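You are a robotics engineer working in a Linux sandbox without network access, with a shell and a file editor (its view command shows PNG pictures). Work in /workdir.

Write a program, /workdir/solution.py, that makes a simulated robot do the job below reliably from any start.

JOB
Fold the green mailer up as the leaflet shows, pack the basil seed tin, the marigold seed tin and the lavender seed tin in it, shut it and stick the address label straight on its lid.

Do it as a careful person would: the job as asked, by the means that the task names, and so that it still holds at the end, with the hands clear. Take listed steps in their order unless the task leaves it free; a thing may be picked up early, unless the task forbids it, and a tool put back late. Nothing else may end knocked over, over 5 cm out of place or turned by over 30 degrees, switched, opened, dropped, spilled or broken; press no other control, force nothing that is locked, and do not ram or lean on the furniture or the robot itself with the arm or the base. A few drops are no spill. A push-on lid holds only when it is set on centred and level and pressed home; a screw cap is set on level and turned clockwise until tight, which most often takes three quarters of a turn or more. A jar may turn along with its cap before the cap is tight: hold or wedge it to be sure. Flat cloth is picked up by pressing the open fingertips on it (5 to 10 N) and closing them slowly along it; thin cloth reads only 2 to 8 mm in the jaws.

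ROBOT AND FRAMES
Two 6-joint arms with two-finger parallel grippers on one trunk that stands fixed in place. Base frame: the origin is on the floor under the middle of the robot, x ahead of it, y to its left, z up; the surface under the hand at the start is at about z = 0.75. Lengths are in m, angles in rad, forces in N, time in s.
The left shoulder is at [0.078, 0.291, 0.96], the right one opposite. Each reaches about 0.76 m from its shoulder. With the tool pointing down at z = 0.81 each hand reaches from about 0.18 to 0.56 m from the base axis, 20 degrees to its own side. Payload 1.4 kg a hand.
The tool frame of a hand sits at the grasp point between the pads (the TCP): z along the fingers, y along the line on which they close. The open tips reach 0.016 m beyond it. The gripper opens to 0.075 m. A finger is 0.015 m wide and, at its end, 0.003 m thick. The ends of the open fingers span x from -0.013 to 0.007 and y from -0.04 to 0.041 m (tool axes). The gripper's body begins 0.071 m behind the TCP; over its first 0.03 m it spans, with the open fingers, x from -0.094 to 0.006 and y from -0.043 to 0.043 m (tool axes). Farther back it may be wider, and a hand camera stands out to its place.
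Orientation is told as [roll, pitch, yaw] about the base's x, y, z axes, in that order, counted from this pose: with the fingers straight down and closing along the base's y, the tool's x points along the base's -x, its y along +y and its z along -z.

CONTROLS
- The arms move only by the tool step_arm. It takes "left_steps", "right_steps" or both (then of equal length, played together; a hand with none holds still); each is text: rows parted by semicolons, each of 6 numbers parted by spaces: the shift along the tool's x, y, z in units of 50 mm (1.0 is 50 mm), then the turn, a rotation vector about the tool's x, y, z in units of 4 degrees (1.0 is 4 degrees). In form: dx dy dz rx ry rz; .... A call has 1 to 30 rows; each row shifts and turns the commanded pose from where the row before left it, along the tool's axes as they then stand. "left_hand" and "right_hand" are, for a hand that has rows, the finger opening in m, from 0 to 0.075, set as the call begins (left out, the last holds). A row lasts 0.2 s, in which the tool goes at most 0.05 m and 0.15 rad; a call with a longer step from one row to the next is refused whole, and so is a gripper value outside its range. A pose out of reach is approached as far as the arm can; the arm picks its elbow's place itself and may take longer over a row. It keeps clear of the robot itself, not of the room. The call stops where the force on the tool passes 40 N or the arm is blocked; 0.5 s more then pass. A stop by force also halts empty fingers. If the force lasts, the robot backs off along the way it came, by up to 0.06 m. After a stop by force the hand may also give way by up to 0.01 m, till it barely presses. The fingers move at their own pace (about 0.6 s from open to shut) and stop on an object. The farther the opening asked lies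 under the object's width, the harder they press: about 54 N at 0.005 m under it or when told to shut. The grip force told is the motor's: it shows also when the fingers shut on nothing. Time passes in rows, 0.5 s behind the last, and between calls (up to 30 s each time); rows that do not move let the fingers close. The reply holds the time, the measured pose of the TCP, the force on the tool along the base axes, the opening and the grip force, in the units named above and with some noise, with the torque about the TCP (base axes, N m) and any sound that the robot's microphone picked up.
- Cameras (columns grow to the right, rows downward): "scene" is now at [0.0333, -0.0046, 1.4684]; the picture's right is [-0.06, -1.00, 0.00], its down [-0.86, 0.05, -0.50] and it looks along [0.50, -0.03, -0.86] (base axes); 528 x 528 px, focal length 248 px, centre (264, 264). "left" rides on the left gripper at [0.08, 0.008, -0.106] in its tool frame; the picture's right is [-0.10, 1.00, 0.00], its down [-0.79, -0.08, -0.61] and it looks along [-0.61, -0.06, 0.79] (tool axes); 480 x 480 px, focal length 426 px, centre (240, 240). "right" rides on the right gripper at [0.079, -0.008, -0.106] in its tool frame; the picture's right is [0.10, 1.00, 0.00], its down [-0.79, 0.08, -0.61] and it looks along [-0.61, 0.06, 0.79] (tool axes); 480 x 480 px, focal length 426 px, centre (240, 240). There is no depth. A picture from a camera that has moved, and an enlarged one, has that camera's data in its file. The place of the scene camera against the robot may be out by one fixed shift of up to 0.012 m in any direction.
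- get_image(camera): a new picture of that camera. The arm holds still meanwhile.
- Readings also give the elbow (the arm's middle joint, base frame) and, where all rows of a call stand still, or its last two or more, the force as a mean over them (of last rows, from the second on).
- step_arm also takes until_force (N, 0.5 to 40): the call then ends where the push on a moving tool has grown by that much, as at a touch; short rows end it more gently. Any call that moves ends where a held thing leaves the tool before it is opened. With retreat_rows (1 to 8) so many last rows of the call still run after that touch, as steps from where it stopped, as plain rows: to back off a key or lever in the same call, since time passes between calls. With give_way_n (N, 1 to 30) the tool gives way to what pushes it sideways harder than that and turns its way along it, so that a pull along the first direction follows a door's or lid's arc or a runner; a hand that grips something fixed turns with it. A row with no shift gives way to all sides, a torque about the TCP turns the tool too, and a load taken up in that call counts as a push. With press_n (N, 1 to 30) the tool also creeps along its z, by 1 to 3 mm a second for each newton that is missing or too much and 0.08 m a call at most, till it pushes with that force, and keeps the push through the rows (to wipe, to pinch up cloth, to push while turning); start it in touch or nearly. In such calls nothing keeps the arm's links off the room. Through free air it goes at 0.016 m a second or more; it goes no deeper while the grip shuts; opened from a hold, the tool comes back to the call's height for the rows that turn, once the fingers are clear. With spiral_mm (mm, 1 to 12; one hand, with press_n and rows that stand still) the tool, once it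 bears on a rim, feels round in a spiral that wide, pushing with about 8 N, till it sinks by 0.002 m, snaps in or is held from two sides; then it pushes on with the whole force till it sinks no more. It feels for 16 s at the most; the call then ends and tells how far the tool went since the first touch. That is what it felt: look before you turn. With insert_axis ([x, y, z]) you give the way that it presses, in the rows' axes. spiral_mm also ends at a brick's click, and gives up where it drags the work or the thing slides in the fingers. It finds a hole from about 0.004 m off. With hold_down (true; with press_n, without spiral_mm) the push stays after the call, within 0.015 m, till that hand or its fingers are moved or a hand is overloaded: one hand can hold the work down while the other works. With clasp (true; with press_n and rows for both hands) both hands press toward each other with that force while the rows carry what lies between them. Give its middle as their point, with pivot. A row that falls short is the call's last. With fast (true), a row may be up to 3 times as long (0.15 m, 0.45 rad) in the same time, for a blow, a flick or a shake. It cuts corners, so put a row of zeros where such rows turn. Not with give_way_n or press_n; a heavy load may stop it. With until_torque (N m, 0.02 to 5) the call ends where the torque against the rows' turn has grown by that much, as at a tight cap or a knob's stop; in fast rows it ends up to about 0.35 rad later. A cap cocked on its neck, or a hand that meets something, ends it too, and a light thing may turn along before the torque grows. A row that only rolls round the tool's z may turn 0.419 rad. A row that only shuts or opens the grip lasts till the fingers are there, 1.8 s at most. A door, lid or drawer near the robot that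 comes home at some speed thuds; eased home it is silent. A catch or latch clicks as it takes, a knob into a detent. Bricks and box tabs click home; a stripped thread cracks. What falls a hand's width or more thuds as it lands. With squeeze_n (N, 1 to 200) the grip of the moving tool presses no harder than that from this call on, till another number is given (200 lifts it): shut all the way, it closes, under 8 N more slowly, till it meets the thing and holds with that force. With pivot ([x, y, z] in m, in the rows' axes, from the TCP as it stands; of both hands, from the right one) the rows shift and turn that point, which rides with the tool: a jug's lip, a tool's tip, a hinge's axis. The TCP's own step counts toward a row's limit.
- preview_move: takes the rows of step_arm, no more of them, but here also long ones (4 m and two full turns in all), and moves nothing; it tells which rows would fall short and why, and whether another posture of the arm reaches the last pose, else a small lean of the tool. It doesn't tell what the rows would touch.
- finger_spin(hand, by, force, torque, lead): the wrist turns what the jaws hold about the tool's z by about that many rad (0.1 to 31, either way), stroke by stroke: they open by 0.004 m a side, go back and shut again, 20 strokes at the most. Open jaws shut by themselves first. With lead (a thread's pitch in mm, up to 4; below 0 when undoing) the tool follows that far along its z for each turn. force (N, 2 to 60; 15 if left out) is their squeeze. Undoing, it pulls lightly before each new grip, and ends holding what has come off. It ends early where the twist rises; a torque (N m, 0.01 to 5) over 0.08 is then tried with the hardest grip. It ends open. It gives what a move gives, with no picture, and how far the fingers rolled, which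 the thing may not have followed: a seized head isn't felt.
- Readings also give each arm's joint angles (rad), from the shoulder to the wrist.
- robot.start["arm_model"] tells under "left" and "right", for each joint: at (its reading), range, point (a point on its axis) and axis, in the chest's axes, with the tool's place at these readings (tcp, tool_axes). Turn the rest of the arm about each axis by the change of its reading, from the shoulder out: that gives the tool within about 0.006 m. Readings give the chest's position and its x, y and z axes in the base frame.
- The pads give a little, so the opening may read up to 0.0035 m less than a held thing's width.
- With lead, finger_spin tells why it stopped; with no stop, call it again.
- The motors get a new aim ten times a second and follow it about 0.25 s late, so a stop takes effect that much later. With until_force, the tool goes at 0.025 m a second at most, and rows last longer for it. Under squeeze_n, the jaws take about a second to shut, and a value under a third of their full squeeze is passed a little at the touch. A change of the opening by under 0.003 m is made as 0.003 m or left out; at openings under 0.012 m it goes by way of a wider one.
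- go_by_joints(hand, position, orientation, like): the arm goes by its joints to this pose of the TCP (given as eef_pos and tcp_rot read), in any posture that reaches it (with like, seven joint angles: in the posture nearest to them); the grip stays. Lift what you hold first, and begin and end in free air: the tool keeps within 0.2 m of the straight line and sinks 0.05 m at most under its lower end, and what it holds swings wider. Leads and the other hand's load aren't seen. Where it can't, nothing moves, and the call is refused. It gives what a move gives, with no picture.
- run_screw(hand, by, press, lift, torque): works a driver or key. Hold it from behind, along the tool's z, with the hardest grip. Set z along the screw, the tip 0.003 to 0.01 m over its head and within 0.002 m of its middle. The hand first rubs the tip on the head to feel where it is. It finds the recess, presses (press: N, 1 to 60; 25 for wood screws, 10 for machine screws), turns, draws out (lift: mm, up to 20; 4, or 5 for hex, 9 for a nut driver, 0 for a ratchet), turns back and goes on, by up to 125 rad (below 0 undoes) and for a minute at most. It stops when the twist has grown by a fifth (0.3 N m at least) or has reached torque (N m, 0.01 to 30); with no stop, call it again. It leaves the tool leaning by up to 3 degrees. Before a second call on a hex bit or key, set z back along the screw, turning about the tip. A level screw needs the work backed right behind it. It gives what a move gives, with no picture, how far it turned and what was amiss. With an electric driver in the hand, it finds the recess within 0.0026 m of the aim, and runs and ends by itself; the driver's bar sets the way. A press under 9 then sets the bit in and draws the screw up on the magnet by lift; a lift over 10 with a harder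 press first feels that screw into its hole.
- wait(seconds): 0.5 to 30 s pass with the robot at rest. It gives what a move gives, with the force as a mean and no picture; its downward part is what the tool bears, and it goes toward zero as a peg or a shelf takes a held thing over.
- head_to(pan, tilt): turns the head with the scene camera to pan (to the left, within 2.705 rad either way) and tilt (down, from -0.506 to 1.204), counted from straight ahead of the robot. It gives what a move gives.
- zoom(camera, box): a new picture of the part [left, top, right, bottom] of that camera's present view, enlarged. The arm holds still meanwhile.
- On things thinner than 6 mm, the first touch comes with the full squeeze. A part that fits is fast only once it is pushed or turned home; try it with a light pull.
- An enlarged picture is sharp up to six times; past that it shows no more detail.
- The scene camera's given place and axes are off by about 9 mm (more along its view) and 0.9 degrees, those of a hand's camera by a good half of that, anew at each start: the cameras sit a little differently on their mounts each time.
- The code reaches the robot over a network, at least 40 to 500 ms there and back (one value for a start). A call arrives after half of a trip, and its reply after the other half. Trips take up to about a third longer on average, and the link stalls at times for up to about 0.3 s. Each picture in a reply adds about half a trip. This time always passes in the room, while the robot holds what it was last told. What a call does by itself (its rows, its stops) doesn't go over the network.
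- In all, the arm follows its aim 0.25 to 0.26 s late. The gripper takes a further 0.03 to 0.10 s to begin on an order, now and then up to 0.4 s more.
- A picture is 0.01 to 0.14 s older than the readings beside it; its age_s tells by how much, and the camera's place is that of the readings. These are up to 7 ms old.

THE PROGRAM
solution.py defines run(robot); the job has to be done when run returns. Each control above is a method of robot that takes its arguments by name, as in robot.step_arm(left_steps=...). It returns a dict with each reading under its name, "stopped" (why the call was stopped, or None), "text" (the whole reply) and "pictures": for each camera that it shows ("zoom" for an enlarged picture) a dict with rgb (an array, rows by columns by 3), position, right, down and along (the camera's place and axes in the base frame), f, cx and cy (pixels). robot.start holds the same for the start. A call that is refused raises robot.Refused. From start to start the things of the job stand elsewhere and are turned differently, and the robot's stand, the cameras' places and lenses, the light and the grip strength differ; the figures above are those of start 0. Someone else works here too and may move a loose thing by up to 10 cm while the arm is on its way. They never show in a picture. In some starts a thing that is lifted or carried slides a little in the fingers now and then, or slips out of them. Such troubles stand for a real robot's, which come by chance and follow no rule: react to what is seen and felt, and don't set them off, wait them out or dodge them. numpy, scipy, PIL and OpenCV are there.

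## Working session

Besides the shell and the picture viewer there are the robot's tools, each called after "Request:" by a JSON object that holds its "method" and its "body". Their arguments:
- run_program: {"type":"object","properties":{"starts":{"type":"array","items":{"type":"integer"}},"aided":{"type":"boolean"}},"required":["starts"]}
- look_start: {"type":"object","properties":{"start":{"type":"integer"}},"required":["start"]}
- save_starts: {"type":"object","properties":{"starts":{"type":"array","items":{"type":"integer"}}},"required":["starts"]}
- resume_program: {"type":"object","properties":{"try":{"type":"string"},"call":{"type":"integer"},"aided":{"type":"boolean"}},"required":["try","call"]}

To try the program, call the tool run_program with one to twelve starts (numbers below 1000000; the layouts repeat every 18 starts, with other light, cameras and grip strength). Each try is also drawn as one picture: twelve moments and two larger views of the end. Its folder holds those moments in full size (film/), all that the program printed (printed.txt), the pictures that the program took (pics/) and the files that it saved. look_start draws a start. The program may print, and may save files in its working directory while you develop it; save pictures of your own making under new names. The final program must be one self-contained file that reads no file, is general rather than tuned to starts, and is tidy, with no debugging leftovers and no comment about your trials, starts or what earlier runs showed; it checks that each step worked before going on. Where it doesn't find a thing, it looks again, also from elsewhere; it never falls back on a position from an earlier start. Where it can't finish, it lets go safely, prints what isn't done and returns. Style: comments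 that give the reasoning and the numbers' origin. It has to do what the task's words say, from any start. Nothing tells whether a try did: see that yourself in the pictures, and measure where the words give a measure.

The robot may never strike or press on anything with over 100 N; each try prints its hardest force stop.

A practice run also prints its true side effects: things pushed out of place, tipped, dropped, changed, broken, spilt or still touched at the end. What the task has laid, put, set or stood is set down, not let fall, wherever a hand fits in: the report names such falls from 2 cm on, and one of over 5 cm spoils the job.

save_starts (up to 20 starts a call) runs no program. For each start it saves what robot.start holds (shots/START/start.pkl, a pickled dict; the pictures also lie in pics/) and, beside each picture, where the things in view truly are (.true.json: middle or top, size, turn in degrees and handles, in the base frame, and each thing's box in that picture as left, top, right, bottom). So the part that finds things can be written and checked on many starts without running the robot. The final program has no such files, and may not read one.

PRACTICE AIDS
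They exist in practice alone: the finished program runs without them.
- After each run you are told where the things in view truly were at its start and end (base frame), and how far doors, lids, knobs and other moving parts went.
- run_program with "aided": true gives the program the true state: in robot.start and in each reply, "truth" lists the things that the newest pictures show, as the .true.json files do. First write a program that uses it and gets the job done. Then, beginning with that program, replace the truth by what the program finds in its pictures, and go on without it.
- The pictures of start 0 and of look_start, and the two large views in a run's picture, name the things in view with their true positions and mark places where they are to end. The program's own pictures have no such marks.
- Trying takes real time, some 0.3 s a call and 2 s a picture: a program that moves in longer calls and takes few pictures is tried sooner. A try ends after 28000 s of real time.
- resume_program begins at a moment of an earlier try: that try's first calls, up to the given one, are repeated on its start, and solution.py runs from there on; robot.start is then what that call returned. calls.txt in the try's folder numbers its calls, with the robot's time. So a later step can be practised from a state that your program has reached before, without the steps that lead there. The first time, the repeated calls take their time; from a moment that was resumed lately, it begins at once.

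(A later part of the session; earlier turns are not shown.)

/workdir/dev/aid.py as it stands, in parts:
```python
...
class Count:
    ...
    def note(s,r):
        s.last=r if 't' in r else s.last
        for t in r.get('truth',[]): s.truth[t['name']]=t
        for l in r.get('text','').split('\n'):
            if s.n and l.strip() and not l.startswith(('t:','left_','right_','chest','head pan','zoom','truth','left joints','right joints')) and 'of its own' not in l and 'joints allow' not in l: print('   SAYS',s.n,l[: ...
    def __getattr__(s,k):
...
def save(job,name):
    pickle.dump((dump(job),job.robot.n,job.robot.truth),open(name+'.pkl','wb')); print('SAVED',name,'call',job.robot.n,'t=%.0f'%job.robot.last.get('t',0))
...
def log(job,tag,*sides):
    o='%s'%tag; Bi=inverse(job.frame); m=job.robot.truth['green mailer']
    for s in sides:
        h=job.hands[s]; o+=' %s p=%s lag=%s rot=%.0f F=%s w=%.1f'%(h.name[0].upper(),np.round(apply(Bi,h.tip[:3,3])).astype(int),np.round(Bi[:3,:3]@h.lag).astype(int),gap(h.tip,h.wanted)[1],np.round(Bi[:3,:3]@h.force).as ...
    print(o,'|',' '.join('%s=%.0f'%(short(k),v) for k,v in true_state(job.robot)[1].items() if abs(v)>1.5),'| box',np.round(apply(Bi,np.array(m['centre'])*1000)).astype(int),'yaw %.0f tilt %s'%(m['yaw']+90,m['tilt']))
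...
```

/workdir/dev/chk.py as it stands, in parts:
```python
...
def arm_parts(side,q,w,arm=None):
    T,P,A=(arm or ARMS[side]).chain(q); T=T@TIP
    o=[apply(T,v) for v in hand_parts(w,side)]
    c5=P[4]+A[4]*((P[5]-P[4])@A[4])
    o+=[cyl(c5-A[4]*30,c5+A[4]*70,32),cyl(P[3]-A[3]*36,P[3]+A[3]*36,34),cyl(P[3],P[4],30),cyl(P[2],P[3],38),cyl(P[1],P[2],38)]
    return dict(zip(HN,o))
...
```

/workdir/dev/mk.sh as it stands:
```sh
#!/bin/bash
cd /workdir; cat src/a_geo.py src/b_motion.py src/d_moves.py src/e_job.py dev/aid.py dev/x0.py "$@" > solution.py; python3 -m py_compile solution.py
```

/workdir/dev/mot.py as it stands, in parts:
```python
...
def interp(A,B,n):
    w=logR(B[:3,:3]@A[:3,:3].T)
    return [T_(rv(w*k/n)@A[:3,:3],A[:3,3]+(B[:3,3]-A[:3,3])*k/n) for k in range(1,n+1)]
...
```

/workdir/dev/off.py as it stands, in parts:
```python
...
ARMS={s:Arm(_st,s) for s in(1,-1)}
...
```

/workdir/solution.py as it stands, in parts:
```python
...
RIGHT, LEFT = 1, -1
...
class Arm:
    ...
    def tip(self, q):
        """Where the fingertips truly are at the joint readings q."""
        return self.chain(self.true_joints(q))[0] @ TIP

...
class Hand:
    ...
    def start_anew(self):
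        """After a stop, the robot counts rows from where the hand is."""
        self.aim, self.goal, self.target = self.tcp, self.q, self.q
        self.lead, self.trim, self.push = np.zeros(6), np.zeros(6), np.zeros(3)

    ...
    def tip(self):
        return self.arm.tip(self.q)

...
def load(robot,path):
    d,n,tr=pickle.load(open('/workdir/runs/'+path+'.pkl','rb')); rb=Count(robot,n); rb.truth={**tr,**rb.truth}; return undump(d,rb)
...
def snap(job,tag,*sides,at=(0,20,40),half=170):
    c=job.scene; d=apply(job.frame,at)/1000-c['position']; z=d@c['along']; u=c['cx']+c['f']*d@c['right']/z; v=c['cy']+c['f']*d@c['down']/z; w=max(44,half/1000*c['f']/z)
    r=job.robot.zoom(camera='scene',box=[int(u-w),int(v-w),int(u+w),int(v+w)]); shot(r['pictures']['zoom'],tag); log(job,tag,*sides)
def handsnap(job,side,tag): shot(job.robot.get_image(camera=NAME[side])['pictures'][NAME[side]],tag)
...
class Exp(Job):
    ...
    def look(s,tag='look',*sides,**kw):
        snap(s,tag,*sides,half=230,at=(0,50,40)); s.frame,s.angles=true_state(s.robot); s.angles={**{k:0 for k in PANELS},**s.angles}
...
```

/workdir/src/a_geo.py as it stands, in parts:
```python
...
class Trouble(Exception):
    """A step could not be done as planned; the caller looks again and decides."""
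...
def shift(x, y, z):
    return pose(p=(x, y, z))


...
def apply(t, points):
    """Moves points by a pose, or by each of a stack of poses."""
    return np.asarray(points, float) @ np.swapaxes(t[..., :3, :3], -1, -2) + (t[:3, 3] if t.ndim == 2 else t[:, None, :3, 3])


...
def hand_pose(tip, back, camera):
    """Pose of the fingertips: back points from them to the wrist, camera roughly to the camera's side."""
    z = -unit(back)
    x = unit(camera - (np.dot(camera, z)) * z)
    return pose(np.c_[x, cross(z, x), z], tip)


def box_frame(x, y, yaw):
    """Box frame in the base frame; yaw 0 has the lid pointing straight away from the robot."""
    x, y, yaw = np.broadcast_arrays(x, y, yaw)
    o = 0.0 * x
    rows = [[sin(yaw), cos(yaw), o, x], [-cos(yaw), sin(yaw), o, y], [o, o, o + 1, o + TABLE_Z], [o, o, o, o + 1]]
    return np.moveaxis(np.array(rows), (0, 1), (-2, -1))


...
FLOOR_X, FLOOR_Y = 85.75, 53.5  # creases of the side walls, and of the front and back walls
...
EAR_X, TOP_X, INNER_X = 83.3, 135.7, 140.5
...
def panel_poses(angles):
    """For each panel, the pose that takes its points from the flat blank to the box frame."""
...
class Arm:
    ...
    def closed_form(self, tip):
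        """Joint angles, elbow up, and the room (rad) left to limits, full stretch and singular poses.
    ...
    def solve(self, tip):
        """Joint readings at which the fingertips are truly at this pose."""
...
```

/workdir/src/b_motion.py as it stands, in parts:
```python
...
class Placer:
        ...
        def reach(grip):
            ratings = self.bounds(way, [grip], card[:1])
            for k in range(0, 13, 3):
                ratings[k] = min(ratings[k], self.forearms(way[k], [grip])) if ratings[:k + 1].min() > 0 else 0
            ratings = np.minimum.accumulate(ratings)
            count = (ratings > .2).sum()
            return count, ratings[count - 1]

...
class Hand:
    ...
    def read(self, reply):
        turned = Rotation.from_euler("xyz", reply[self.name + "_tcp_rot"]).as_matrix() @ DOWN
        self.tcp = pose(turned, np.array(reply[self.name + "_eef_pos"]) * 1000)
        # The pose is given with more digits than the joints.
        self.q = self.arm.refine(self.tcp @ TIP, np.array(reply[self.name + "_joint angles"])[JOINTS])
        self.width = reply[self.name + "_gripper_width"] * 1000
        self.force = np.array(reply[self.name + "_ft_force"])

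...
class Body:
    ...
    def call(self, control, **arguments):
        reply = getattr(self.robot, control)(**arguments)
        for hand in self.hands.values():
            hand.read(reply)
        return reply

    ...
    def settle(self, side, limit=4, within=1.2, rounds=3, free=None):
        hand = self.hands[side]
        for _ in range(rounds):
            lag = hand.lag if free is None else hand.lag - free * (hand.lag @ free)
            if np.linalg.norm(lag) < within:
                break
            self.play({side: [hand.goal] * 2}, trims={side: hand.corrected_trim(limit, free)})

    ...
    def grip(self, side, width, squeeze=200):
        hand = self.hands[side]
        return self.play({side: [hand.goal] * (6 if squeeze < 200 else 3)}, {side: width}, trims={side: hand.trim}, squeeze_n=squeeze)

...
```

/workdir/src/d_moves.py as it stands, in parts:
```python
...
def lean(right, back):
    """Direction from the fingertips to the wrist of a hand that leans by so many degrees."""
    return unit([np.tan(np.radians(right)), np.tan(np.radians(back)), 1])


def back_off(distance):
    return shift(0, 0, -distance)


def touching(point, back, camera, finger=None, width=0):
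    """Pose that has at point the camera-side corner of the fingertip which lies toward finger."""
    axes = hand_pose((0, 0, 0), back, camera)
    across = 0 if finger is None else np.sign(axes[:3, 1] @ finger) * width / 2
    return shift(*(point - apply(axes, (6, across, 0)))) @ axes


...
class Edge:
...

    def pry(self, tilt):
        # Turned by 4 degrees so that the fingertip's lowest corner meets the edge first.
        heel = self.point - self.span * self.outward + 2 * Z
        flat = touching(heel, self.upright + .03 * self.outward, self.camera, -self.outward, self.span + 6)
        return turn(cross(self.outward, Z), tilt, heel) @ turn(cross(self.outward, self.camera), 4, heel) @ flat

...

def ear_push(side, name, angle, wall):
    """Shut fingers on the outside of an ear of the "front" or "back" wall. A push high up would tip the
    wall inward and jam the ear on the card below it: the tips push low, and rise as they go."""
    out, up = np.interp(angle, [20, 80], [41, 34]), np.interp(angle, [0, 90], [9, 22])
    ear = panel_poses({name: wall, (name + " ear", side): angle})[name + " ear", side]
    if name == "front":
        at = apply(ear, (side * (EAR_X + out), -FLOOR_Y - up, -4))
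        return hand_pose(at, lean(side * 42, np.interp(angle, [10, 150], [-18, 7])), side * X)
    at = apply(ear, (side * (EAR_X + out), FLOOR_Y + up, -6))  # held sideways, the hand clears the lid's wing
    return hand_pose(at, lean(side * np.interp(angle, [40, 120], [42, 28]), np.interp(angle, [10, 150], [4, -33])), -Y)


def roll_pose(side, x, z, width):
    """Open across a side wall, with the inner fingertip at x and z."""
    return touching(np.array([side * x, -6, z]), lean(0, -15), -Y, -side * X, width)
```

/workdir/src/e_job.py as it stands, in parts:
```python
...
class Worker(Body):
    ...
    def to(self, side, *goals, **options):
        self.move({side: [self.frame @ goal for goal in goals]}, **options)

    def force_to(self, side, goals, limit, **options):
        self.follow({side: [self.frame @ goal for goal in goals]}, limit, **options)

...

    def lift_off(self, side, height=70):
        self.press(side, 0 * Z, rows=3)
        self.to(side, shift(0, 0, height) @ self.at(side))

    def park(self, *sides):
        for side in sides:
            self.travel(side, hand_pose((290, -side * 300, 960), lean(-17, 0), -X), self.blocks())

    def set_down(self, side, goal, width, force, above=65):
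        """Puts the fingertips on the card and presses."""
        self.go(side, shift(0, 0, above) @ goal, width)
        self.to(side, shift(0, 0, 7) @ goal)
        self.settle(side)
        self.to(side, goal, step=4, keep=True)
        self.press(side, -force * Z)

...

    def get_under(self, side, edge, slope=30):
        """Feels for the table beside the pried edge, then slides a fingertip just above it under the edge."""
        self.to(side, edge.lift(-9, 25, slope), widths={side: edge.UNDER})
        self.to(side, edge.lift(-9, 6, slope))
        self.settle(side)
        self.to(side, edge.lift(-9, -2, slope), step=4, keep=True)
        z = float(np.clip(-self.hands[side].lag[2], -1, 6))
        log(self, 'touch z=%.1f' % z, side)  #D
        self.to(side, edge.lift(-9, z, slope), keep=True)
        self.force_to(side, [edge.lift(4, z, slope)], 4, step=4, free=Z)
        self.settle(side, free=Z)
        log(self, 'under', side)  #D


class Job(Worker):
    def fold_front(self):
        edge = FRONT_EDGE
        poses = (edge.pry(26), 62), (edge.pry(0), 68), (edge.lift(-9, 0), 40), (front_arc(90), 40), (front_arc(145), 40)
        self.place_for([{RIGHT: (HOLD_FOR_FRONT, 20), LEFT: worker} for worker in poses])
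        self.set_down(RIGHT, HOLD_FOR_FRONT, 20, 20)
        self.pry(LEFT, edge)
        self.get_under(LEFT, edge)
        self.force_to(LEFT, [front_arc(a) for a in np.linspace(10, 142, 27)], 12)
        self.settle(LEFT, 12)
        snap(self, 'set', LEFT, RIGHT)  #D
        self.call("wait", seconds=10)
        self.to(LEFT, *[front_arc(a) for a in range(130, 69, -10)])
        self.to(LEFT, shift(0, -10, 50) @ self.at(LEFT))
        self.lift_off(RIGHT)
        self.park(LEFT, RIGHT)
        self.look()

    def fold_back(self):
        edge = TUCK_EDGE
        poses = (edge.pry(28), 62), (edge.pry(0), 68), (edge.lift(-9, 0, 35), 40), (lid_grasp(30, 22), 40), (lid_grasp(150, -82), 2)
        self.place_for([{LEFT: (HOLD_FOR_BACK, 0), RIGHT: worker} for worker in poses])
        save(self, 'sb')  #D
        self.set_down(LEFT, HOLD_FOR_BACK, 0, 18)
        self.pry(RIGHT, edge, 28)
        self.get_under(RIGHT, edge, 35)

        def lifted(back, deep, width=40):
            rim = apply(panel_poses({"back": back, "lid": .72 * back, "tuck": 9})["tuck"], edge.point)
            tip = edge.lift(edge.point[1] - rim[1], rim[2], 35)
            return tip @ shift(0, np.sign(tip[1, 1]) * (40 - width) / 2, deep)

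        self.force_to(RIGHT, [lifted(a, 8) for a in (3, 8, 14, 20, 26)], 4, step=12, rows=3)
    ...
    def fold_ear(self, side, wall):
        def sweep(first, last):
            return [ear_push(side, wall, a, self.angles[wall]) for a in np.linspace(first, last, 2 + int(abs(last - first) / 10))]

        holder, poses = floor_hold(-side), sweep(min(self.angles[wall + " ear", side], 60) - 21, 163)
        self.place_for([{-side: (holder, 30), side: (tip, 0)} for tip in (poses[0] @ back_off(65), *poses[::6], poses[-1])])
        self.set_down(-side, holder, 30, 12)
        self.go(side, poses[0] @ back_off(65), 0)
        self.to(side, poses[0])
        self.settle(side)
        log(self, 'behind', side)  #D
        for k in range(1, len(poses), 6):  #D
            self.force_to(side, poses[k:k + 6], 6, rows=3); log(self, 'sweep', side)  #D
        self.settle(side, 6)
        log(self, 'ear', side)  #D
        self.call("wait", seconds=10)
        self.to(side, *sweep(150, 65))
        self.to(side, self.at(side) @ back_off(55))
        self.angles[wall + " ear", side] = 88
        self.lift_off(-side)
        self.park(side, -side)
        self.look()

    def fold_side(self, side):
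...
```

View /workdir/runs/044_start3/film.png

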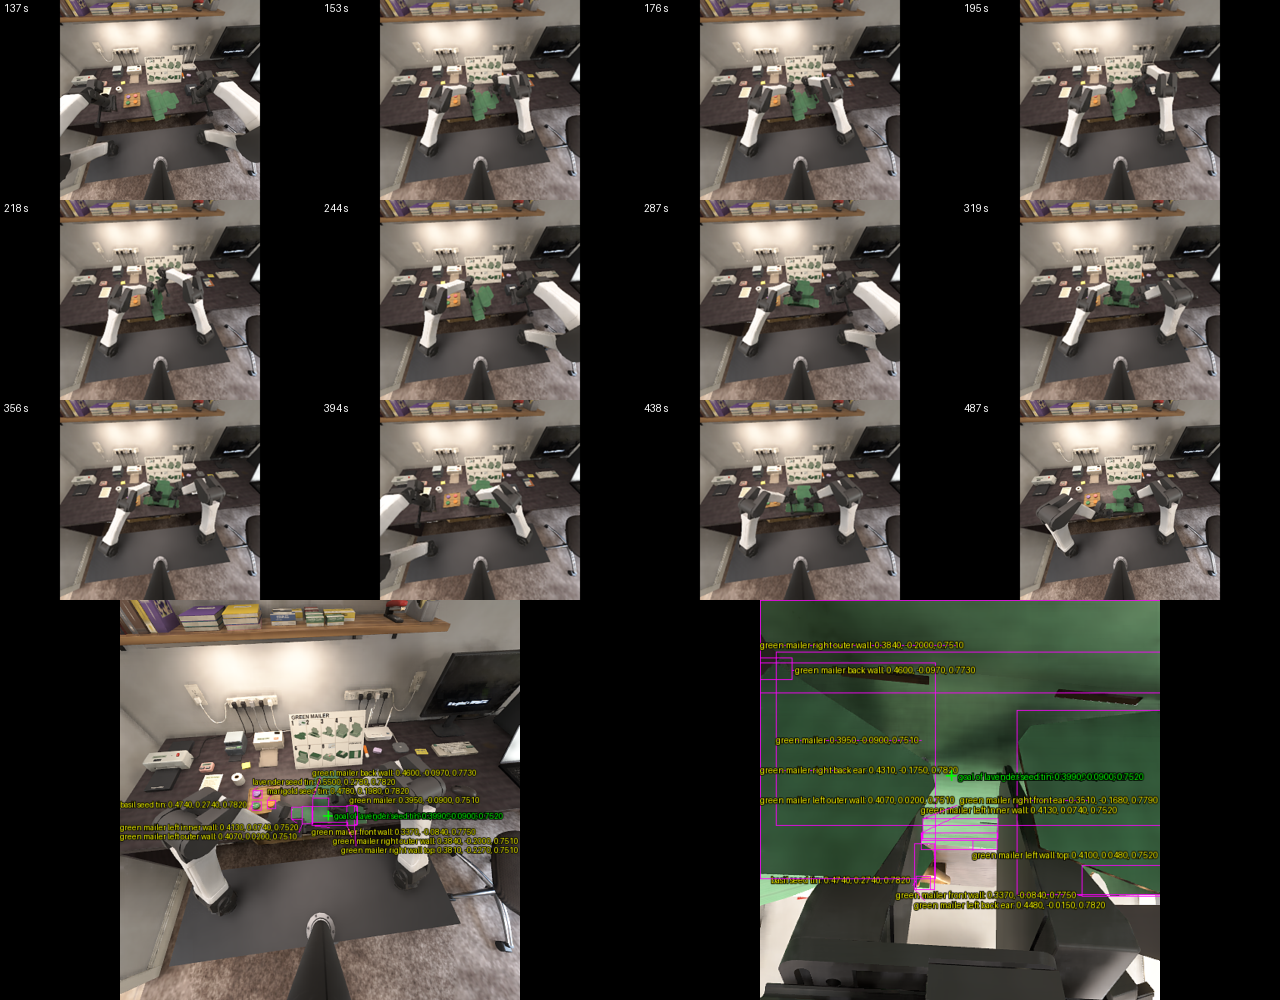

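```bash
cd /workdir; tail -4 runs/044_start3/calls.txt | cut -c1-600; ls runs/044_start3/film | tail -3; cat > /tmp/t3.py <<'E'
exec(open('/workdir/dev/off.py').read())
from chk import arm_parts
F=box_frame(395,-90,-6); T=F@ear_push(-1,'front',-32,78); print(T.round(2))
for b in(65,0):
    q=ARMS[-1].solve(T@back_off(b)); print(q, ARMS[-1].closed_form(T@back_off(b))[1])
    for k,v in arm_parts(-1,q,0).items(): print('  ',k,v.min(0).round(),v.max(0).round()) if v[:,2].min()<830 else 0
E
python3 /tmp/t3.py
```

```text
260 478.7 s step_arm
261 480.6 s step_arm
262 484.7 s step_arm
263 486.8 s step_arm
09_394s.png
10_438s.png
11_487s.png
[[  0.28   0.95   0.17 326.74]
 [  0.73  -0.1   -0.67  33.23]
 [ -0.62   0.31  -0.72 754.4 ]
 [  0.     0.     0.     1.  ]]
[ 0.56  0.14  2.59 -0.2   1.07 -1.08] 0.46494739014387854
   f-0 [299.  71. 799.] [320.  99. 842.]
   f-1 [279.  72. 817.] [315. 118. 874.]
   f+0 [305.  71. 799.] [322.  99. 844.]
   f+1 [294.  72. 819.] [327. 116. 879.]
   cam [307. 206. 824.] [347. 252. 874.]
[ 0.67  0.43  2.5  -0.45  1.13 -0.98] 0.5579366268183215
   f-0 [310.  27. 752.] [331.  55. 795.]
   f-1 [289.  28. 771.] [326.  74. 827.]
   f-2 [263.   7. 786.] [322.  91. 871.]
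   f+0 [316.  27. 753.] [333.  55. 797.]
   f+1 [305.  28. 773.] [337.  72. 833.]
   f+2 [289.   5. 791.] [343.  88. 880.]
   rail [244.  11. 794.] [360. 102. 896.]
   body [241.  20. 804.] [357. 112. 906.]
   stalk [301. 103. 800.] [343. 186. 875.]
   cam [318. 162. 777.] [358. 208. 827.]
```

```bash
cd /workdir; cat > dev/y2.py <<'E'
def run(robot):
    j=Exp(robot) if 'arm_model' in robot.start else None
    print({k:v for k,v in robot.start.items() if k.startswith('left') or k=='text'})
    j=load(robot,'043_start3/s2')
    for h in j.hands.values(): h.read(robot.start); h.start_anew()
    j.look('stop',LEFT,RIGHT); print(j.hands[LEFT].tip.round(2), j.hands[LEFT].q)
    snap(j,'near',at=(-150,-70,20),half=150); handsnap(j,LEFT,'L')
E
dev/mk.sh dev/y2.py; sed -i 's/    j=Exp(robot) if .*$//' solution.py
```

```text
(no output)
```

Request:
{"method": "resume_program", "body": {"try": "044_start3", "call": 263, "aided": true}}

```text
start 3: the program ran to its end; ended at 488 s after 3 calls; force stops 1, the hardest at 40 N; side effects: sp mailer is still touched; picture: runs/045_start3/film.png
truly, at the start (base frame, m): green mailer middle [0.461, -0.066, 0.751], turned -93.0 degrees; basil seed tin middle [0.474, 0.274, 0.782], turned -87.0 degrees; green mailer inside top [0.465, -0.066, 0.752], turned -93.0 degrees; marigold seed tin middle [0.478, 0.198, 0.782], turned -87.0 degrees; lavender seed tin middle [0.55, 0.278, 0.782], turned -87.0 degrees; address label middle [0.524, -0.42, 0.825], turned -90.0 degrees; label feeder middle [0.56, -0.42, 0.787], turned -90.0 degrees; green mailer right inner wall middle [0.453, -0.231, 0.751], turned to 0.0 degrees (shut 90.0, open 0.0); green mailer right front ear middle [0.379, -0.168,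 0.751], turned to -0.0 degrees (shut 90.0, open 0.0); green mailer right wall top middle [0.454, -0.204, 0.751], turned to 0.0 degrees (shut 90.0, open 0.0); seed tin tray middle [0.514, 0.238, 0.765], turned -87.0 degrees; green mailer right outer wall middle [0.455, -0.177, 0.751], turned to -0.0 degrees (shut 90.0, open 0.0); tomato seed tin middle [0.554, 0.202, 0.782], turned -87.0 degrees; green mailer right back ear middle [0.532, -0.176, 0.751], turned to 0.0 degrees (shut 90.0, open 0.0)
truly, at the end (base frame, m): green mailer middle [0.395, -0.09, 0.751], turned -96.0 degrees; basil seed tin middle [0.474, 0.274, 0.782], turned -87.0 degrees; green mailer inside top [0.399, -0.09, 0.752], turned -96.0 degrees; marigold seed tin middle [0.478, 0.198, 0.782], turned -87.0 degrees; lavender seed tin middle [0.55, 0.278, 0.782], turned -87.0 degrees; green mailer left front ear middle [0.344, 0.022, 0.773], turned to -11.1 degrees (shut 90.0, open 0.0); green mailer right front ear middle [0.351, -0.168, 0.779], turned to 91.5 degrees (shut 90.0, open 0.0); green mailer right back ear middle [0.431, -0.175, 0.782], turned to 96.4 degrees (shut 90.0, open 0.0); green mailer front wall middle [0.337, -0.084, 0.775], turned to 77.5 degrees (shut 90.0, open 0.0); green mailer back wall middle [0.46, -0.097, 0.773], turned to 62.1 degrees (shut 90.0, open 0.0); green mailer right outer wall middle [0.384, -0.2, 0.751], turned to 0.2 degrees (shut 90.0, open 0.0); green mailer left wall top middle [0.41, 0.048, 0.752], turned to -0.0 degrees (shut 90.0, open 0.0); green mailer left inner wall middle [0.413, 0.074, 0.752], turned to -0.0 degrees (shut 90.0, open 0.0); green mailer left outer wall middle [0.407, 0.02, 0.751], turned to 0.7 degrees (shut 90.0, open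 0.0); green mailer right wall top middle [0.381, -0.227, 0.751], turned to 0.1 degrees (shut 90.0, open 0.0); green mailer left back ear middle [0.448, -0.015, 0.782], turned to 97.9 degrees (shut 90.0, open 0.0)
truly, parts that move: green mailer right inner wall turns from 90 (shut) to 0 (open) degrees: 0 at the start, 0 to 0 on the way, 0 at the end; green mailer right front ear turns from 90 (shut) to 0 (open) degrees: -0 at the start, -0 to 91.5 on the way, 91.5 at the end; green mailer right wall top turns from 90 (shut) to 0 (open) degrees: 0 at the start, 0 to 0.1 on the way, 0.1 at the end; green mailer right outer wall turns from 90 (shut) to 0 (open) degrees: -0 at the start, -0 to 0.3 on the way, 0.2 at the end; green mailer right back ear turns from 90 (shut) to 0 (open) degrees: 0 at the start, -14.5 to 164.3 on the way, 96.4 at the end; green mailer right lid wing turns from 90 (shut) to 0 (open) degrees: 0.9 at the start, 0.8 to 0.9 on the way, 0.8 at the end; green mailer tuck flap turns from 90 (shut) to 0 (open) degrees: 4.7 at the start, 4.7 to 4.7 on the way, 4.7 at the end; green mailer lid turns from 90 (shut) to 0 (open) degrees: -40.3 at the start, -42.1 to -40.3 on the way, -42.1 at the end
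{'text': "t: 486.8\nleft_eef_pos: [0.3218, 0.045, 0.7814]\nleft_tcp_rot: [0.476, -0.686, -1.974]\nleft_ft_force: [0.1, 0.7, 0.3]\nleft_wrist_torque: [0.01, -0.04, 0.0]\nleft_gripper_width: 0.0\nleft_grip_force: 0.0\nleft_joint angles: [0.67, 0.37, 0.0, 2.557, -0.494, 1.134, -0.967]\nleft_elbow: [0.15, 0.228, 1.2063]\nright_eef_pos: [0.3921, -0.1224, 0.7704]\nright_tcp_rot: [0.023, -0.656, 1.417]\nright_ft_force: [-1.2, -0.9, 5.2]\nright_wrist_torque: [0.02, 0.03, 0.06]\nright_gripper_width: 0.0302\nright_grip_force: 0.0\nright_joint angles: [0.328, 0.531, 0.0, 2.124, 0.168, 0.986, -1.0]\nright_elbow: [0.2051, -0.2501, 1.188]\nleft joints allow a turn about the tool's z of: [1.047, -3.142]\nchest position: [-0.0002, 0.0, 0.9599]\nchest axes: [[1.0, 0.0, 0.0001], [0.0, 1.0, 0.0], [-0.0001, 0.0, 1.0]]\nhead pan, tilt: [-0.106, 0.995]\nstops so far: 1, the hardest at 40 N\nstopped in row 7 (left hand): the force on the tool passed its limit at 40 N (the readings are from after the stop); the commanded pose is now the measured one", 'left_eef_pos': [0.3218, 0.045, 0.7814], 'left_tcp_rot': [0.476, -0.686, -1.974], 'left_ft_force': [0.1, 0.7, 0.3], 'left_wrist_torque': [0.01, -0.04, 0.0], 'left_gripper_width': 0.0, 'left_grip_force': 0.0, 'left_joint angles': [0.67, 0.37, 0.0, 2.557, -0.494, 1.134, -0.967], 'left_elbow': [0.15, 0.228, 1.2063], "left joints allow a turn about the tool's z of": [1.047, -3.142]}
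   SAYS 149 stops so far: 1, the hardest at 40 N
   SAYS 149 stopped in row 7 (left hand): the force on the tool passed its limit at 40 N (the readings are from after the stop); the commanded pose is now the measured one
stop L p=[121 -68   8] lag=[0 0 0] rot=0 F=[ 0 -1  0] w=0.0 R p=[ 85 102   5] lag=[0 0 0] rot=0 F=[1 1 5] w=30.2 | Rfe=92 Rbe=96 Lfe=-11 Lbe=-14 front=78 back=62 lid=-40 tuck=5 | box [77 77  1] yaw -6 tilt 0
[[  0.27   0.95   0.16 324.06]
 [  0.74  -0.1   -0.66  43.51]
 [ -0.61   0.3   -0.73 758.08]
 [  0.     0.     0.     1.  ]] [ 0.6694068   0.36813794  2.55667809 -0.4924263   1.13446356 -0.96781439]
near | Rfe=92 Rbe=96 Lfe=-11 Lbe=98 front=78 back=62 lid=-40 tuck=5 | box [0 0 1] yaw -6 tilt 0
   SAYS 152 taken
```

View /workdir/runs/045_start3/m0.png

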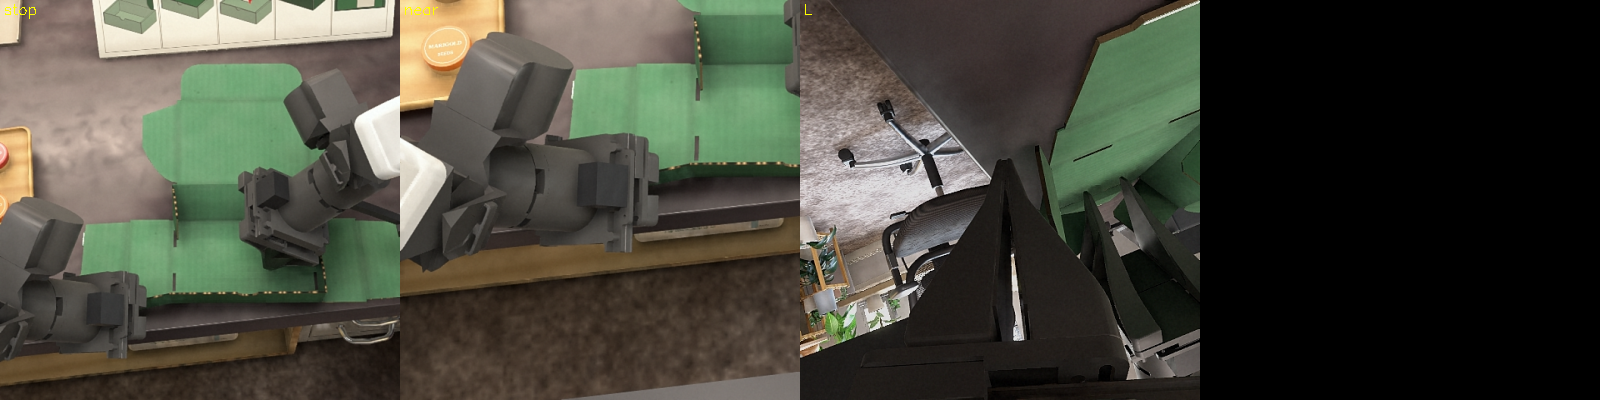

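```bash
cd /workdir; python3 - <<'E'
s=open('src/d_moves.py').read()
a=s.index("def ear_push"); b=s.index("def roll_pose")
s=s[:a]+'''def ear_push(side, wall, angle, wall_angle):
    """Shut fingers on the outside of an ear of the "front" or "back" wall. A push high up would tip the
    wall inward and jam the ear on the card below it, so the tips begin low and rise. Later they sink
    again, and their drag keeps the wall from being pushed outward."""
    out, end = np.interp(angle, [20, 80], [41, 34]), -1 if wall == "front" else 1
    ear = panel_poses({wall: wall_angle, (wall + " ear", side): angle})[wall + " ear", side]
    x, y, _ = apply(ear, (side * (EAR_X + out), end * (FLOOR_Y + 14), -5))
    at = x, y, np.interp(angle, [0, 55, 150], [11, 25, 15])
    if wall == "front":
        return hand_pose(at, lean(side * 42, np.interp(angle, [10, 150], [-18, 7])), side * X)
    # Held sideways, the hand clears the lid's wing.
    return hand_pose(at, lean(side * np.interp(angle, [40, 120], [42, 28]), np.interp(angle, [10, 150], [4, -33])), -Y)


'''+s[b:]
open('src/d_moves.py','w').write(s)
s=open('src/e_job.py').read()
s=s.replace("60) - 21, 163)","60) - 21, 155)")
s=s.replace('''        self.to(side, poses[0])
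        self.settle(side)
        log(self, 'behind', side)  #D
        for k in range(1, len(poses), 6):  #D
            self.force_to(side, poses[k:k + 6], 6, rows=3); log(self, 'sweep', side)  #D
''','''        self.reach(side, poses[0])
        log(self, 'behind', side)  #D
        self.force_to(side, poses[1:], 6, rows=3)
''')
s=s.replace("self.to(side, *sweep(150, 65))","self.to(side, *[shift(0, 0, 13 - tip[2, 3]) @ tip for tip in sweep(145, 65)])")
s=s.replace('''    def lift_off(''','''    def reach(self, side, goal):
        """Along the fingers to a pose close to something: the last of the way slowly."""
        self.to(side, goal @ back_off(12))
        self.settle(side, rounds=2)
        self.to(side, goal, step=4, keep=True)

    def lift_off(''')
open('src/e_job.py','w').write(s)
E
cat > dev/y1.py <<'E'
def run(robot):
    j=load(robot,'043_start3/s2'); j.robot.n=263
    for h in j.hands.values(): h.read(robot.start); h.start_anew()
    j.look(); j.to(LEFT,j.at(LEFT)@back_off(70)); j.lift_off(RIGHT); j.park(LEFT,RIGHT); j.look()
    j.fold_ear(LEFT,'front')
    save(j,'s3')
    j.fold_side(RIGHT)
E
dev/mk.sh dev/y1.py
```

```text
(no output)
```

Request:
{"method": "resume_program", "body": {"try": "044_start3", "call": 263, "aided": true}}

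```text
start 3: the program ran to its end; ended at 651 s after 90 calls; force stops 1, the hardest at 40 N; side effects: sp mailer is still touched; picture: runs/046_start3/film.png
truly, at the start (base frame, m): green mailer middle [0.461, -0.066, 0.751], turned -93.0 degrees; basil seed tin middle [0.474, 0.274, 0.782], turned -87.0 degrees; green mailer inside top [0.465, -0.066, 0.752], turned -93.0 degrees; marigold seed tin middle [0.478, 0.198, 0.782], turned -87.0 degrees; lavender seed tin middle [0.55, 0.278, 0.782], turned -87.0 degrees; address label middle [0.524, -0.42, 0.825], turned -90.0 degrees; label feeder middle [0.56, -0.42, 0.787], turned -90.0 degrees; green mailer right inner wall middle [0.453, -0.231, 0.751], turned to 0.0 degrees (shut 90.0, open 0.0); green mailer right front ear middle [0.379, -0.168, 0.751], turned to -0.0 degrees (shut 90.0, open 0.0); green mailer right wall top middle [0.454, -0.204, 0.751], turned to 0.0 degrees (shut 90.0, open 0.0); seed tin tray middle [0.514, 0.238, 0.765], turned -87.0 degrees; green mailer right outer wall middle [0.455, -0.177, 0.751], turned to -0.0 degrees (shut 90.0, open 0.0); tomato seed tin middle [0.554, 0.202, 0.782], turned -87.0 degrees; green mailer right back ear middle [0.532, -0.176, 0.751], turned to 0.0 degrees (shut 90.0, open 0.0)
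truly, at the end (base frame, m): green mailer middle [0.381, -0.092, 0.751], turned -97.0 degrees; green mailer inside top [0.385, -0.093, 0.752], turned -97.0 degrees; address label middle [0.524, -0.42, 0.825], turned -90.0 degrees; green mailer left front ear middle [0.358, -0.005, 0.777], turned to 88.5 degrees (shut 90.0, open 0.0); green mailer left back ear middle [0.434, -0.018, 0.782], turned to 97.8 degrees (shut 90.0, open 0.0); green mailer front wall middle [0.325, -0.086, 0.775], turned to 81.8 degrees (shut 90.0, open 0.0); green mailer back wall middle [0.446, -0.1, 0.773], turned to 63.3 degrees (shut 90.0, open 0.0); green mailer left outer wall middle [0.395, 0.018, 0.751], turned to 0.0 degrees (shut 90.0, open 0.0); green mailer left wall top middle [0.398, 0.045, 0.751], turned to 0.0 degrees (shut 90.0, open 0.0); green mailer right inner wall middle [0.362, -0.256, 0.751], turned to 0.2 degrees (shut 90.0, open 0.0); green mailer right wall top middle [0.365, -0.23, 0.751], turned to -0.2 degrees (shut 90.0, open 0.0); green mailer right back ear middle [0.415, -0.178, 0.782], turned to 96.4 degrees (shut 90.0, open 0.0); green mailer right front ear middle [0.338, -0.171, 0.777], turned to 91.5 degrees (shut 90.0, open 0.0); green mailer right outer wall middle [0.368, -0.203, 0.751], turned to 0.0 degrees (shut 90.0, open 0.0); green mailer left inner wall middle [0.401, 0.072, 0.751], turned to 0.0 degrees (shut 90.0, open 0.0); green mailer lid middle [0.506, -0.107, 0.814], turned to -42.3 degrees (shut 90.0, open 0.0)
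truly, parts that move: green mailer right inner wall turns from 90 (shut) to 0 (open) degrees: 0 at the start, -0.3 to 0.5 on the way, 0.2 at the end; green mailer right front ear turns from 90 (shut) to 0 (open) degrees: -0 at the start, -0 to 91.5 on the way, 91.5 at the end; green mailer right wall top turns from 90 (shut) to 0 (open) degrees: 0 at the start, -0.4 to 0.1 on the way, -0.2 at the end; green mailer right outer wall turns from 90 (shut) to 0 (open) degrees: -0 at the start, -0 to 0.6 on the way, 0 at the end; green mailer right back ear turns from 90 (shut) to 0 (open) degrees: 0 at the start, 0 to 96.4 on the way, 96.4 at the end; green mailer left front ear turns from 90 (shut) to 0 (open) degrees: -11.1 at the start, -11.1 to 148.9 on the way, 88.5 at the end; green mailer front wall turns from 90 (shut) to 0 (open) degrees: 77.5 at the start, 76.5 to 84 on the way, 81.8 at the end; green mailer back wall turns from 90 (shut) to 0 (open) degrees: 62.1 at the start, 62.1 to 63.3 on the way, 63.3 at the end
 stops so far: 1, the hardest at 40 N
   SAYS 327 stops so far: 1, the hardest at 40 N
pry rest R p=[172 -21  38] lag=[-7  2  1] rot=2 F=[ 0  0 -2] w=74.2 | Rfe=92 Rbe=96 Lfe=88 Lbe=98 front=82 back=63 lid=-42 tuck=5 | box [0 1 1] yaw -7 tilt 0
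   SAYS 328 stops so far: 1, the hardest at 40 N
   SAYS 329 stops so far: 1, the hardest at 40 N
   SAYS 330 stops so far: 1, the hardest at 40 N
   SAYS 331 stops so far: 1, the hardest at 40 N
   SAYS 332 stops so far: 1, the hardest at 40 N
touch z=1.8 R p=[181 -17  11] lag=[ 0  1 -2] rot=1 F=[0 0 3] w=40.3 | Rfe=92 Rbe=96 Lfe=88 Lbe=98 front=82 back=63 lid=-42 tuck=5 | box [0 1 1] yaw -7 tilt 0
   SAYS 333 stops so far: 1, the hardest at 40 N
   SAYS 334 stops so far: 1, the hardest at 40 N
   SAYS 335 stops so far: 1, the hardest at 40 N
   SAYS 336 stops so far: 1, the hardest at 40 N
   SAYS 337 stops so far: 1, the hardest at 40 N
under R p=[168 -15  14] lag=[ 0 -1 -1] rot=0 F=[ 0 -1  0] w=40.3 | Rfe=92 Rbe=96 Lfe=88 Lbe=98 front=82 back=63 lid=-42 tuck=5 | box [0 1 1] yaw -7 tilt 0
   SAYS 338 stops so far: 1, the hardest at 40 N
   SAYS 339 stops so far: 1, the hardest at 40 N
   SAYS 340 stops so far: 1, the hardest at 40 N
   SAYS 341 stops so far: 1, the hardest at 40 N
lift25 R p=[138 -16  67] lag=[1 0 0] rot=0 F=[ 1  0 -1] w=40.3 L p=[-27  -9   1] lag=[2 8 4] rot=1 F=[-1  0 24] w=29.9 | Rfe=92 Rbe=96 Lfe=88 Lbe=98 front=82 back=63 lid=-42 tuck=5 | box [0 1 1] yaw -7 tilt 0
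   SAYS 343 stops so far: 1, the hardest at 40 N
   SAYS 344 stops so far: 1, the hardest at 40 N
   SAYS 345 stops so far: 1, the hardest at 40 N
   SAYS 346 stops so far: 1, the hardest at 40 N
lift50 R p=[ 93 -15  91] lag=[ 0 -1  0] rot=0 F=[ 1  0 -1] w=40.3 L p=[-27  -9   1] lag=[2 8 4] rot=1 F=[ 0  0 24] w=29.9 | Rfe=92 Rbe=96 Lfe=88 Lbe=98 front=82 back=63 lid=-42 tuck=5 | box [0 1 1] yaw -7 tilt 0
   SAYS 348 stops so far: 1, the hardest at 40 N
   SAYS 349 stops so far: 1, the hardest at 40 N
lift75 R p=[ 47 -19  80] lag=[-1  3  1] rot=1 F=[ 1 -2  0] w=40.3 L p=[-27  -9   1] lag=[2 8 4] rot=1 F=[ 0  0 23] w=29.9 | Rfe=92 Rbe=96 Lfe=88 Lbe=98 front=82 back=63 lid=-42 tuck=5 | box [0 1 1] yaw -7 tilt 0
   SAYS 351 stops so far: 1, the hardest at 40 N
   SAYS 352 stops so far: 1, the hardest at 40 N
rest R p=[172 -19  98] lag=[0 2 2] rot=1 F=[-1  0 -1] w=40.3 L p=[-27  -9   1] lag=[2 8 4] rot=1 F=[ 0  0 24] w=29.9 | Rfe=92 Rbe=96 Lfe=88 Lbe=98 front=82 back=63 lid=-42 tuck=5 | box [0 1 1] yaw -7 tilt 0
SAVED sr call 353 t=651
```

```bash
cd /workdir; sed -i "s/'left joints','right joints'/'left joints','right joints','stops so far'/" dev/aid.py; grep -v SAYS runs/046_start3/printed.txt | cut -c1-170 | sed -n 3,14p
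```

```text
place [395. -90.  -6.] 0.52 [379 -92  -6] 1.00
pinched R p=[-33 -60  23] lag=[-2  1  2] rot=1 F=[-1  1  0] w=1.1 | Rfe=92 Rbe=96 Lfe=-11 Lbe=98 front=78 back=63 lid=-42 tuck=5 | box [ 0 -1  1] yaw -6 tilt 0
slid R p=[-34 -59  25] lag=[0 0 5] rot=0 F=[-2  1 -2] w=1.1 | Rfe=92 Rbe=96 Lfe=-11 Lbe=98 front=77 back=63 lid=-42 tuck=5 | box [0 1 2] yaw -7 tilt 1
look | Rfe=92 Rbe=96 Lfe=-11 Lbe=98 front=77 back=63 lid=-42 tuck=5 | box [0 1 1] yaw -7 tilt 0
place [380. -92.  -7.] 0.88 [379 -92  -6] 1.00
behind L p=[-115  -86    7] lag=[0 3 3] rot=1 F=[-1 -1  1] w=0.0 | Rfe=92 Rbe=96 Lfe=-11 Lbe=98 front=77 back=63 lid=-42 tuck=5 | box [0 0 1] yaw -7 tilt 0
ear L p=[-55 -38  16] lag=[-1  0 -1] rot=0 F=[-1 -2  2] w=0.0 | Rfe=92 Rbe=96 Lfe=146 Lbe=98 front=82 back=63 lid=-42 tuck=5 | box [0 0 1] yaw -7 tilt 0
look | Rfe=92 Rbe=96 Lfe=89 Lbe=98 front=82 back=63 lid=-42 tuck=5 | box [0 0 1] yaw -7 tilt 0
SAVED s3 call 309 t=580
place [380. -92.  -7.] 1.00 [381 -92  -6] 1.00
squeezed R p=[181 -25  -2] lag=[-12   7   4] rot=3 F=[ 0  0 26] w=27.7 | Rfe=92 Rbe=96 Lfe=88 Lbe=98 front=82 back=63 lid=-42 tuck=5 | box [0 1 1] yaw -7 tilt 0
pried R p=[162 -19   2] lag=[ 4  0 12] rot=2 F=[ 1  0 19] w=0.0 | Rfe=92 Rbe=96 Lfe=88 Lbe=98 front=82 back=63 lid=-42 tuck=5 | box [0 1 1] yaw -7 tilt 0
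```

```bash
cd /workdir; python3 - <<'E'
s=open('src/d_moves.py').read()
s=s.replace("touching(heel, self.upright + .03 * self.outward, self.camera","touching(heel, self.upright, self.camera")
open('src/d_moves.py','w').write(s)
s=open('src/e_job.py').read()
a=s.index("    def pry(self"); b=s.index("    def get_under")
s=s[:a]+'''    def pry(self, side, edge, tilt=28):
        """The finger with the greater load stays put, and that has to be the heel. If the jaws close
        too far, the way the hand was drawn tells which finger slid and so how to lean it next time."""
        hand, first = self.hands[side], 0
        for _ in range(4):
            self.set_down(side, edge.pry(first), edge.span + 6, 25, above=30)
            before = hand.tip[:3, 3]
            self.grip(side, 0, squeeze=9)
            drawn = (hand.tip[:3, 3] - before) @ self.frame[:3, :3] @ edge.outward
            log(self, 'squeezed %.1f' % drawn, side)  #D
            if hand.width > edge.span - 12:
                self.to(side, *[edge.pry(first + a) for a in (1, 2, 3, 4, 5, 6, 8, tilt)], step=4, keep=True)
                self.call("wait", seconds=3)
            log(self, 'pried', side)  #D
            caught = hand.width > edge.span - 16
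            self.grip(side, edge.span + 12)
            self.lift_off(side, 25)
            log(self, 'pry rest', side)  #D
            if caught:
                return
            first += 2 if drawn > 2 else -2
        raise Trouble("the edge of a flap could not be pried up")

'''+s[b:]
s=s.replace("self.pry(RIGHT, edge, 28)","self.pry(RIGHT, edge)").replace("edge.pry(26)","edge.pry(28)")
open('src/e_job.py','w').write(s)
E
cat > dev/y1.py <<'E'
def run(robot):
    j=load(robot,'046_start3/s3')
    j.fold_side(RIGHT)
E
dev/mk.sh dev/y1.py
```

```text
(no output)
```

Request:
{"method": "resume_program", "body": {"try": "046_start3", "call": 309, "aided": true}}

```text
start 3: the program ran to its end; ended at 654 s after 46 calls; force stops 1, the hardest at 40 N; side effects: sp mailer is still touched; picture: runs/047_start3/film.png
truly, at the start (base frame, m): green mailer middle [0.461, -0.066, 0.751], turned -93.0 degrees; basil seed tin middle [0.474, 0.274, 0.782], turned -87.0 degrees; green mailer inside top [0.465, -0.066, 0.752], turned -93.0 degrees; marigold seed tin middle [0.478, 0.198, 0.782], turned -87.0 degrees; lavender seed tin middle [0.55, 0.278, 0.782], turned -87.0 degrees; address label middle [0.524, -0.42, 0.825], turned -90.0 degrees; label feeder middle [0.56, -0.42, 0.787], turned -90.0 degrees; green mailer right inner wall middle [0.453, -0.231, 0.751], turned to 0.0 degrees (shut 90.0, open 0.0); green mailer right front ear middle [0.379, -0.168, 0.751], turned to -0.0 degrees (shut 90.0, open 0.0); green mailer right wall top middle [0.454, -0.204, 0.751], turned to 0.0 degrees (shut 90.0, open 0.0); seed tin tray middle [0.514, 0.238, 0.765], turned -87.0 degrees; green mailer right outer wall middle [0.455, -0.177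, 0.751], turned to -0.0 degrees (shut 90.0, open 0.0); tomato seed tin middle [0.554, 0.202, 0.782], turned -87.0 degrees; green mailer right back ear middle [0.532, -0.176, 0.751], turned to 0.0 degrees (shut 90.0, open 0.0)
truly, at the end (base frame, m): green mailer middle [0.382, -0.092, 0.751], turned -97.0 degrees; green mailer inside top [0.386, -0.093, 0.752], turned -97.0 degrees; address label middle [0.524, -0.42, 0.825], turned -90.0 degrees; green mailer left back ear middle [0.435, -0.018, 0.782], turned to 97.8 degrees (shut 90.0, open 0.0); green mailer left front ear middle [0.356, -0.004, 0.779], turned to 88.5 degrees (shut 90.0, open 0.0); green mailer right inner wall middle [0.366, -0.225, 0.814], turned to 11.2 degrees (shut 90.0, open 0.0); green mailer front wall middle [0.323, -0.085, 0.775], turned to 76.6 degrees (shut 90.0, open 0.0); green mailer back wall middle [0.446, -0.1, 0.774], turned to 64.2 degrees (shut 90.0, open 0.0); green mailer left outer wall middle [0.396, 0.018, 0.751], turned to 0.0 degrees (shut 90.0, open 0.0); green mailer right wall top middle [0.367, -0.211, 0.791], turned to 1.4 degrees (shut 90.0, open 0.0); green mailer left wall top middle [0.399, 0.045, 0.751], turned to 0.0 degrees (shut 90.0, open 0.0); green mailer right outer wall middle [0.369, -0.194, 0.77], turned to 48.8 degrees (shut 90.0, open 0.0); green mailer right back ear middle [0.415, -0.177, 0.782], turned to 96.5 degrees (shut 90.0, open 0.0); green mailer right front ear middle [0.336, -0.17, 0.779], turned to 91.6 degrees (shut 90.0, open 0.0); green mailer left inner wall middle [0.402, 0.072, 0.751], turned to 0.0 degrees (shut 90.0, open 0.0); green mailer lid middle [0.505, -0.107, 0.816], turned to -42.3 degrees (shut 90.0, open 0.0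)
truly, parts that move: green mailer right inner wall turns from 90 (shut) to 0 (open) degrees: 0 at the start, -0.1 to 25.2 on the way, 11.2 at the end; green mailer right front ear turns from 90 (shut) to 0 (open) degrees: -0 at the start, -0 to 131.8 on the way, 91.6 at the end; green mailer right wall top turns from 90 (shut) to 0 (open) degrees: 0 at the start, 0 to 11.9 on the way, 1.4 at the end; green mailer right outer wall turns from 90 (shut) to 0 (open) degrees: -0 at the start, -0.1 to 100.5 on the way, 48.8 at the end; green mailer right back ear turns from 90 (shut) to 0 (open) degrees: 0 at the start, 0 to 113.1 on the way, 96.5 at the end; green mailer left front ear turns from 90 (shut) to 0 (open) degrees: -11.1 at the start, -11.1 to 148.9 on the way, 88.5 at the end; green mailer front wall turns from 90 (shut) to 0 (open) degrees: 77.5 at the start, 76.5 to 84 on the way, 76.6 at the end; green mailer back wall turns from 90 (shut) to 0 (open) degrees: 62.1 at the start, 62.1 to 64.2 on the way, 64.2 at the end
place [380. -92.  -7.] 1.00 [381 -92  -6] 1.00
squeezed -0.3 R p=[171 -26  -3] lag=[-3  8  6] rot=2 F=[ 1  2 28] w=51.1 | Rfe=92 Rbe=96 Lfe=88 Lbe=98 front=82 back=63 lid=-42 tuck=5 | box [0 2 1] yaw -7 tilt 0
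pried R p=[162 -20  12] lag=[3 2 4] rot=2 F=[ 1  0 29] w=50.8 | Ri=25 Rfe=92 Rt=4 Rbe=96 Lfe=88 Lbe=98 front=82 back=63 lid=-42 tuck=5 | box [0 2 1] yaw -7 tilt 0
pry rest R p=[168 -23  38] lag=[-3  5  3] rot=2 F=[ 0  0 -1] w=57.6 | Ri=9 Rfe=92 Rbe=96 Lfe=88 Lbe=98 front=82 back=63 lid=-42 tuck=5 | box [0 2 1] yaw -7 tilt 0
touch z=1.5 R p=[180 -19  11] lag=[ 1  3 -2] rot=1 F=[ 2 -1  4] w=39.6 | Ri=9 Rfe=92 Rbe=96 Lfe=88 Lbe=98 front=82 back=63 lid=-42 tuck=5 | box [0 2 1] yaw -7 tilt 0
under R p=[172 -16  10] lag=[-4  0  2] rot=1 F=[ 2 -1  3] w=39.6 | Ri=10 Rfe=92 Rbe=96 Lfe=88 Lbe=98 front=82 back=63 lid=-42 tuck=5 | box [0 2 1] yaw -7 tilt 0
lift25 R p=[139 -19  66] lag=[0 3 1] rot=1 F=[ 0 -1 -2] w=39.6 L p=[-28  -8   1] lag=[3 7 4] rot=2 F=[-1 -2 23] w=29.9 | Ri=18 Rfe=92 Rt=8 Ro=30 Rbe=96 Lfe=88 Lbe=98 front=82 back=63 lid=-42 tuck=5 | box [0 2 1] yaw -7 tilt 0
lift50 R p=[ 92 -15  91] lag=[ 0 -1 -1] rot=0 F=[ 1 -1 -1] w=39.6 L p=[-28  -8   1] lag=[3 7 4] rot=2 F=[ 0 -1 23] w=29.9 | Ri=17 Rfe=92 Rt=7 Ro=67 Rbe=96 Lfe=88 Lbe=98 front=82 back=63 lid=-42 tuck=5 | box [0 2 1] yaw -7 tilt 0
lift75 R p=[ 46 -18  81] lag=[0 2 0] rot=1 F=[ 1 -2  2] w=39.6 L p=[-28  -8   1] lag=[3 7 4] rot=2 F=[ 1 -1 24] w=29.9 | Ri=22 Rfe=132 Rt=12 Ro=100 Rbe=113 Lfe=88 Lbe=98 front=77 back=64 lid=-42 tuck=5 | box [0 2 1] yaw -7 tilt 0
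rest R p=[174 -18  99] lag=[-2  2  2] rot=1 F=[ 0  1 -2] w=39.6 L p=[-28  -8   1] lag=[3 7 4] rot=2 F=[ 0 -1 23] w=29.9 | Ri=11 Rfe=92 Ro=49 Rbe=96 Lfe=88 Lbe=98 front=77 back=64 lid=-42 tuck=5 | box [0 2 1] yaw -7 tilt 0
SAVED sr call 355 t=654
```

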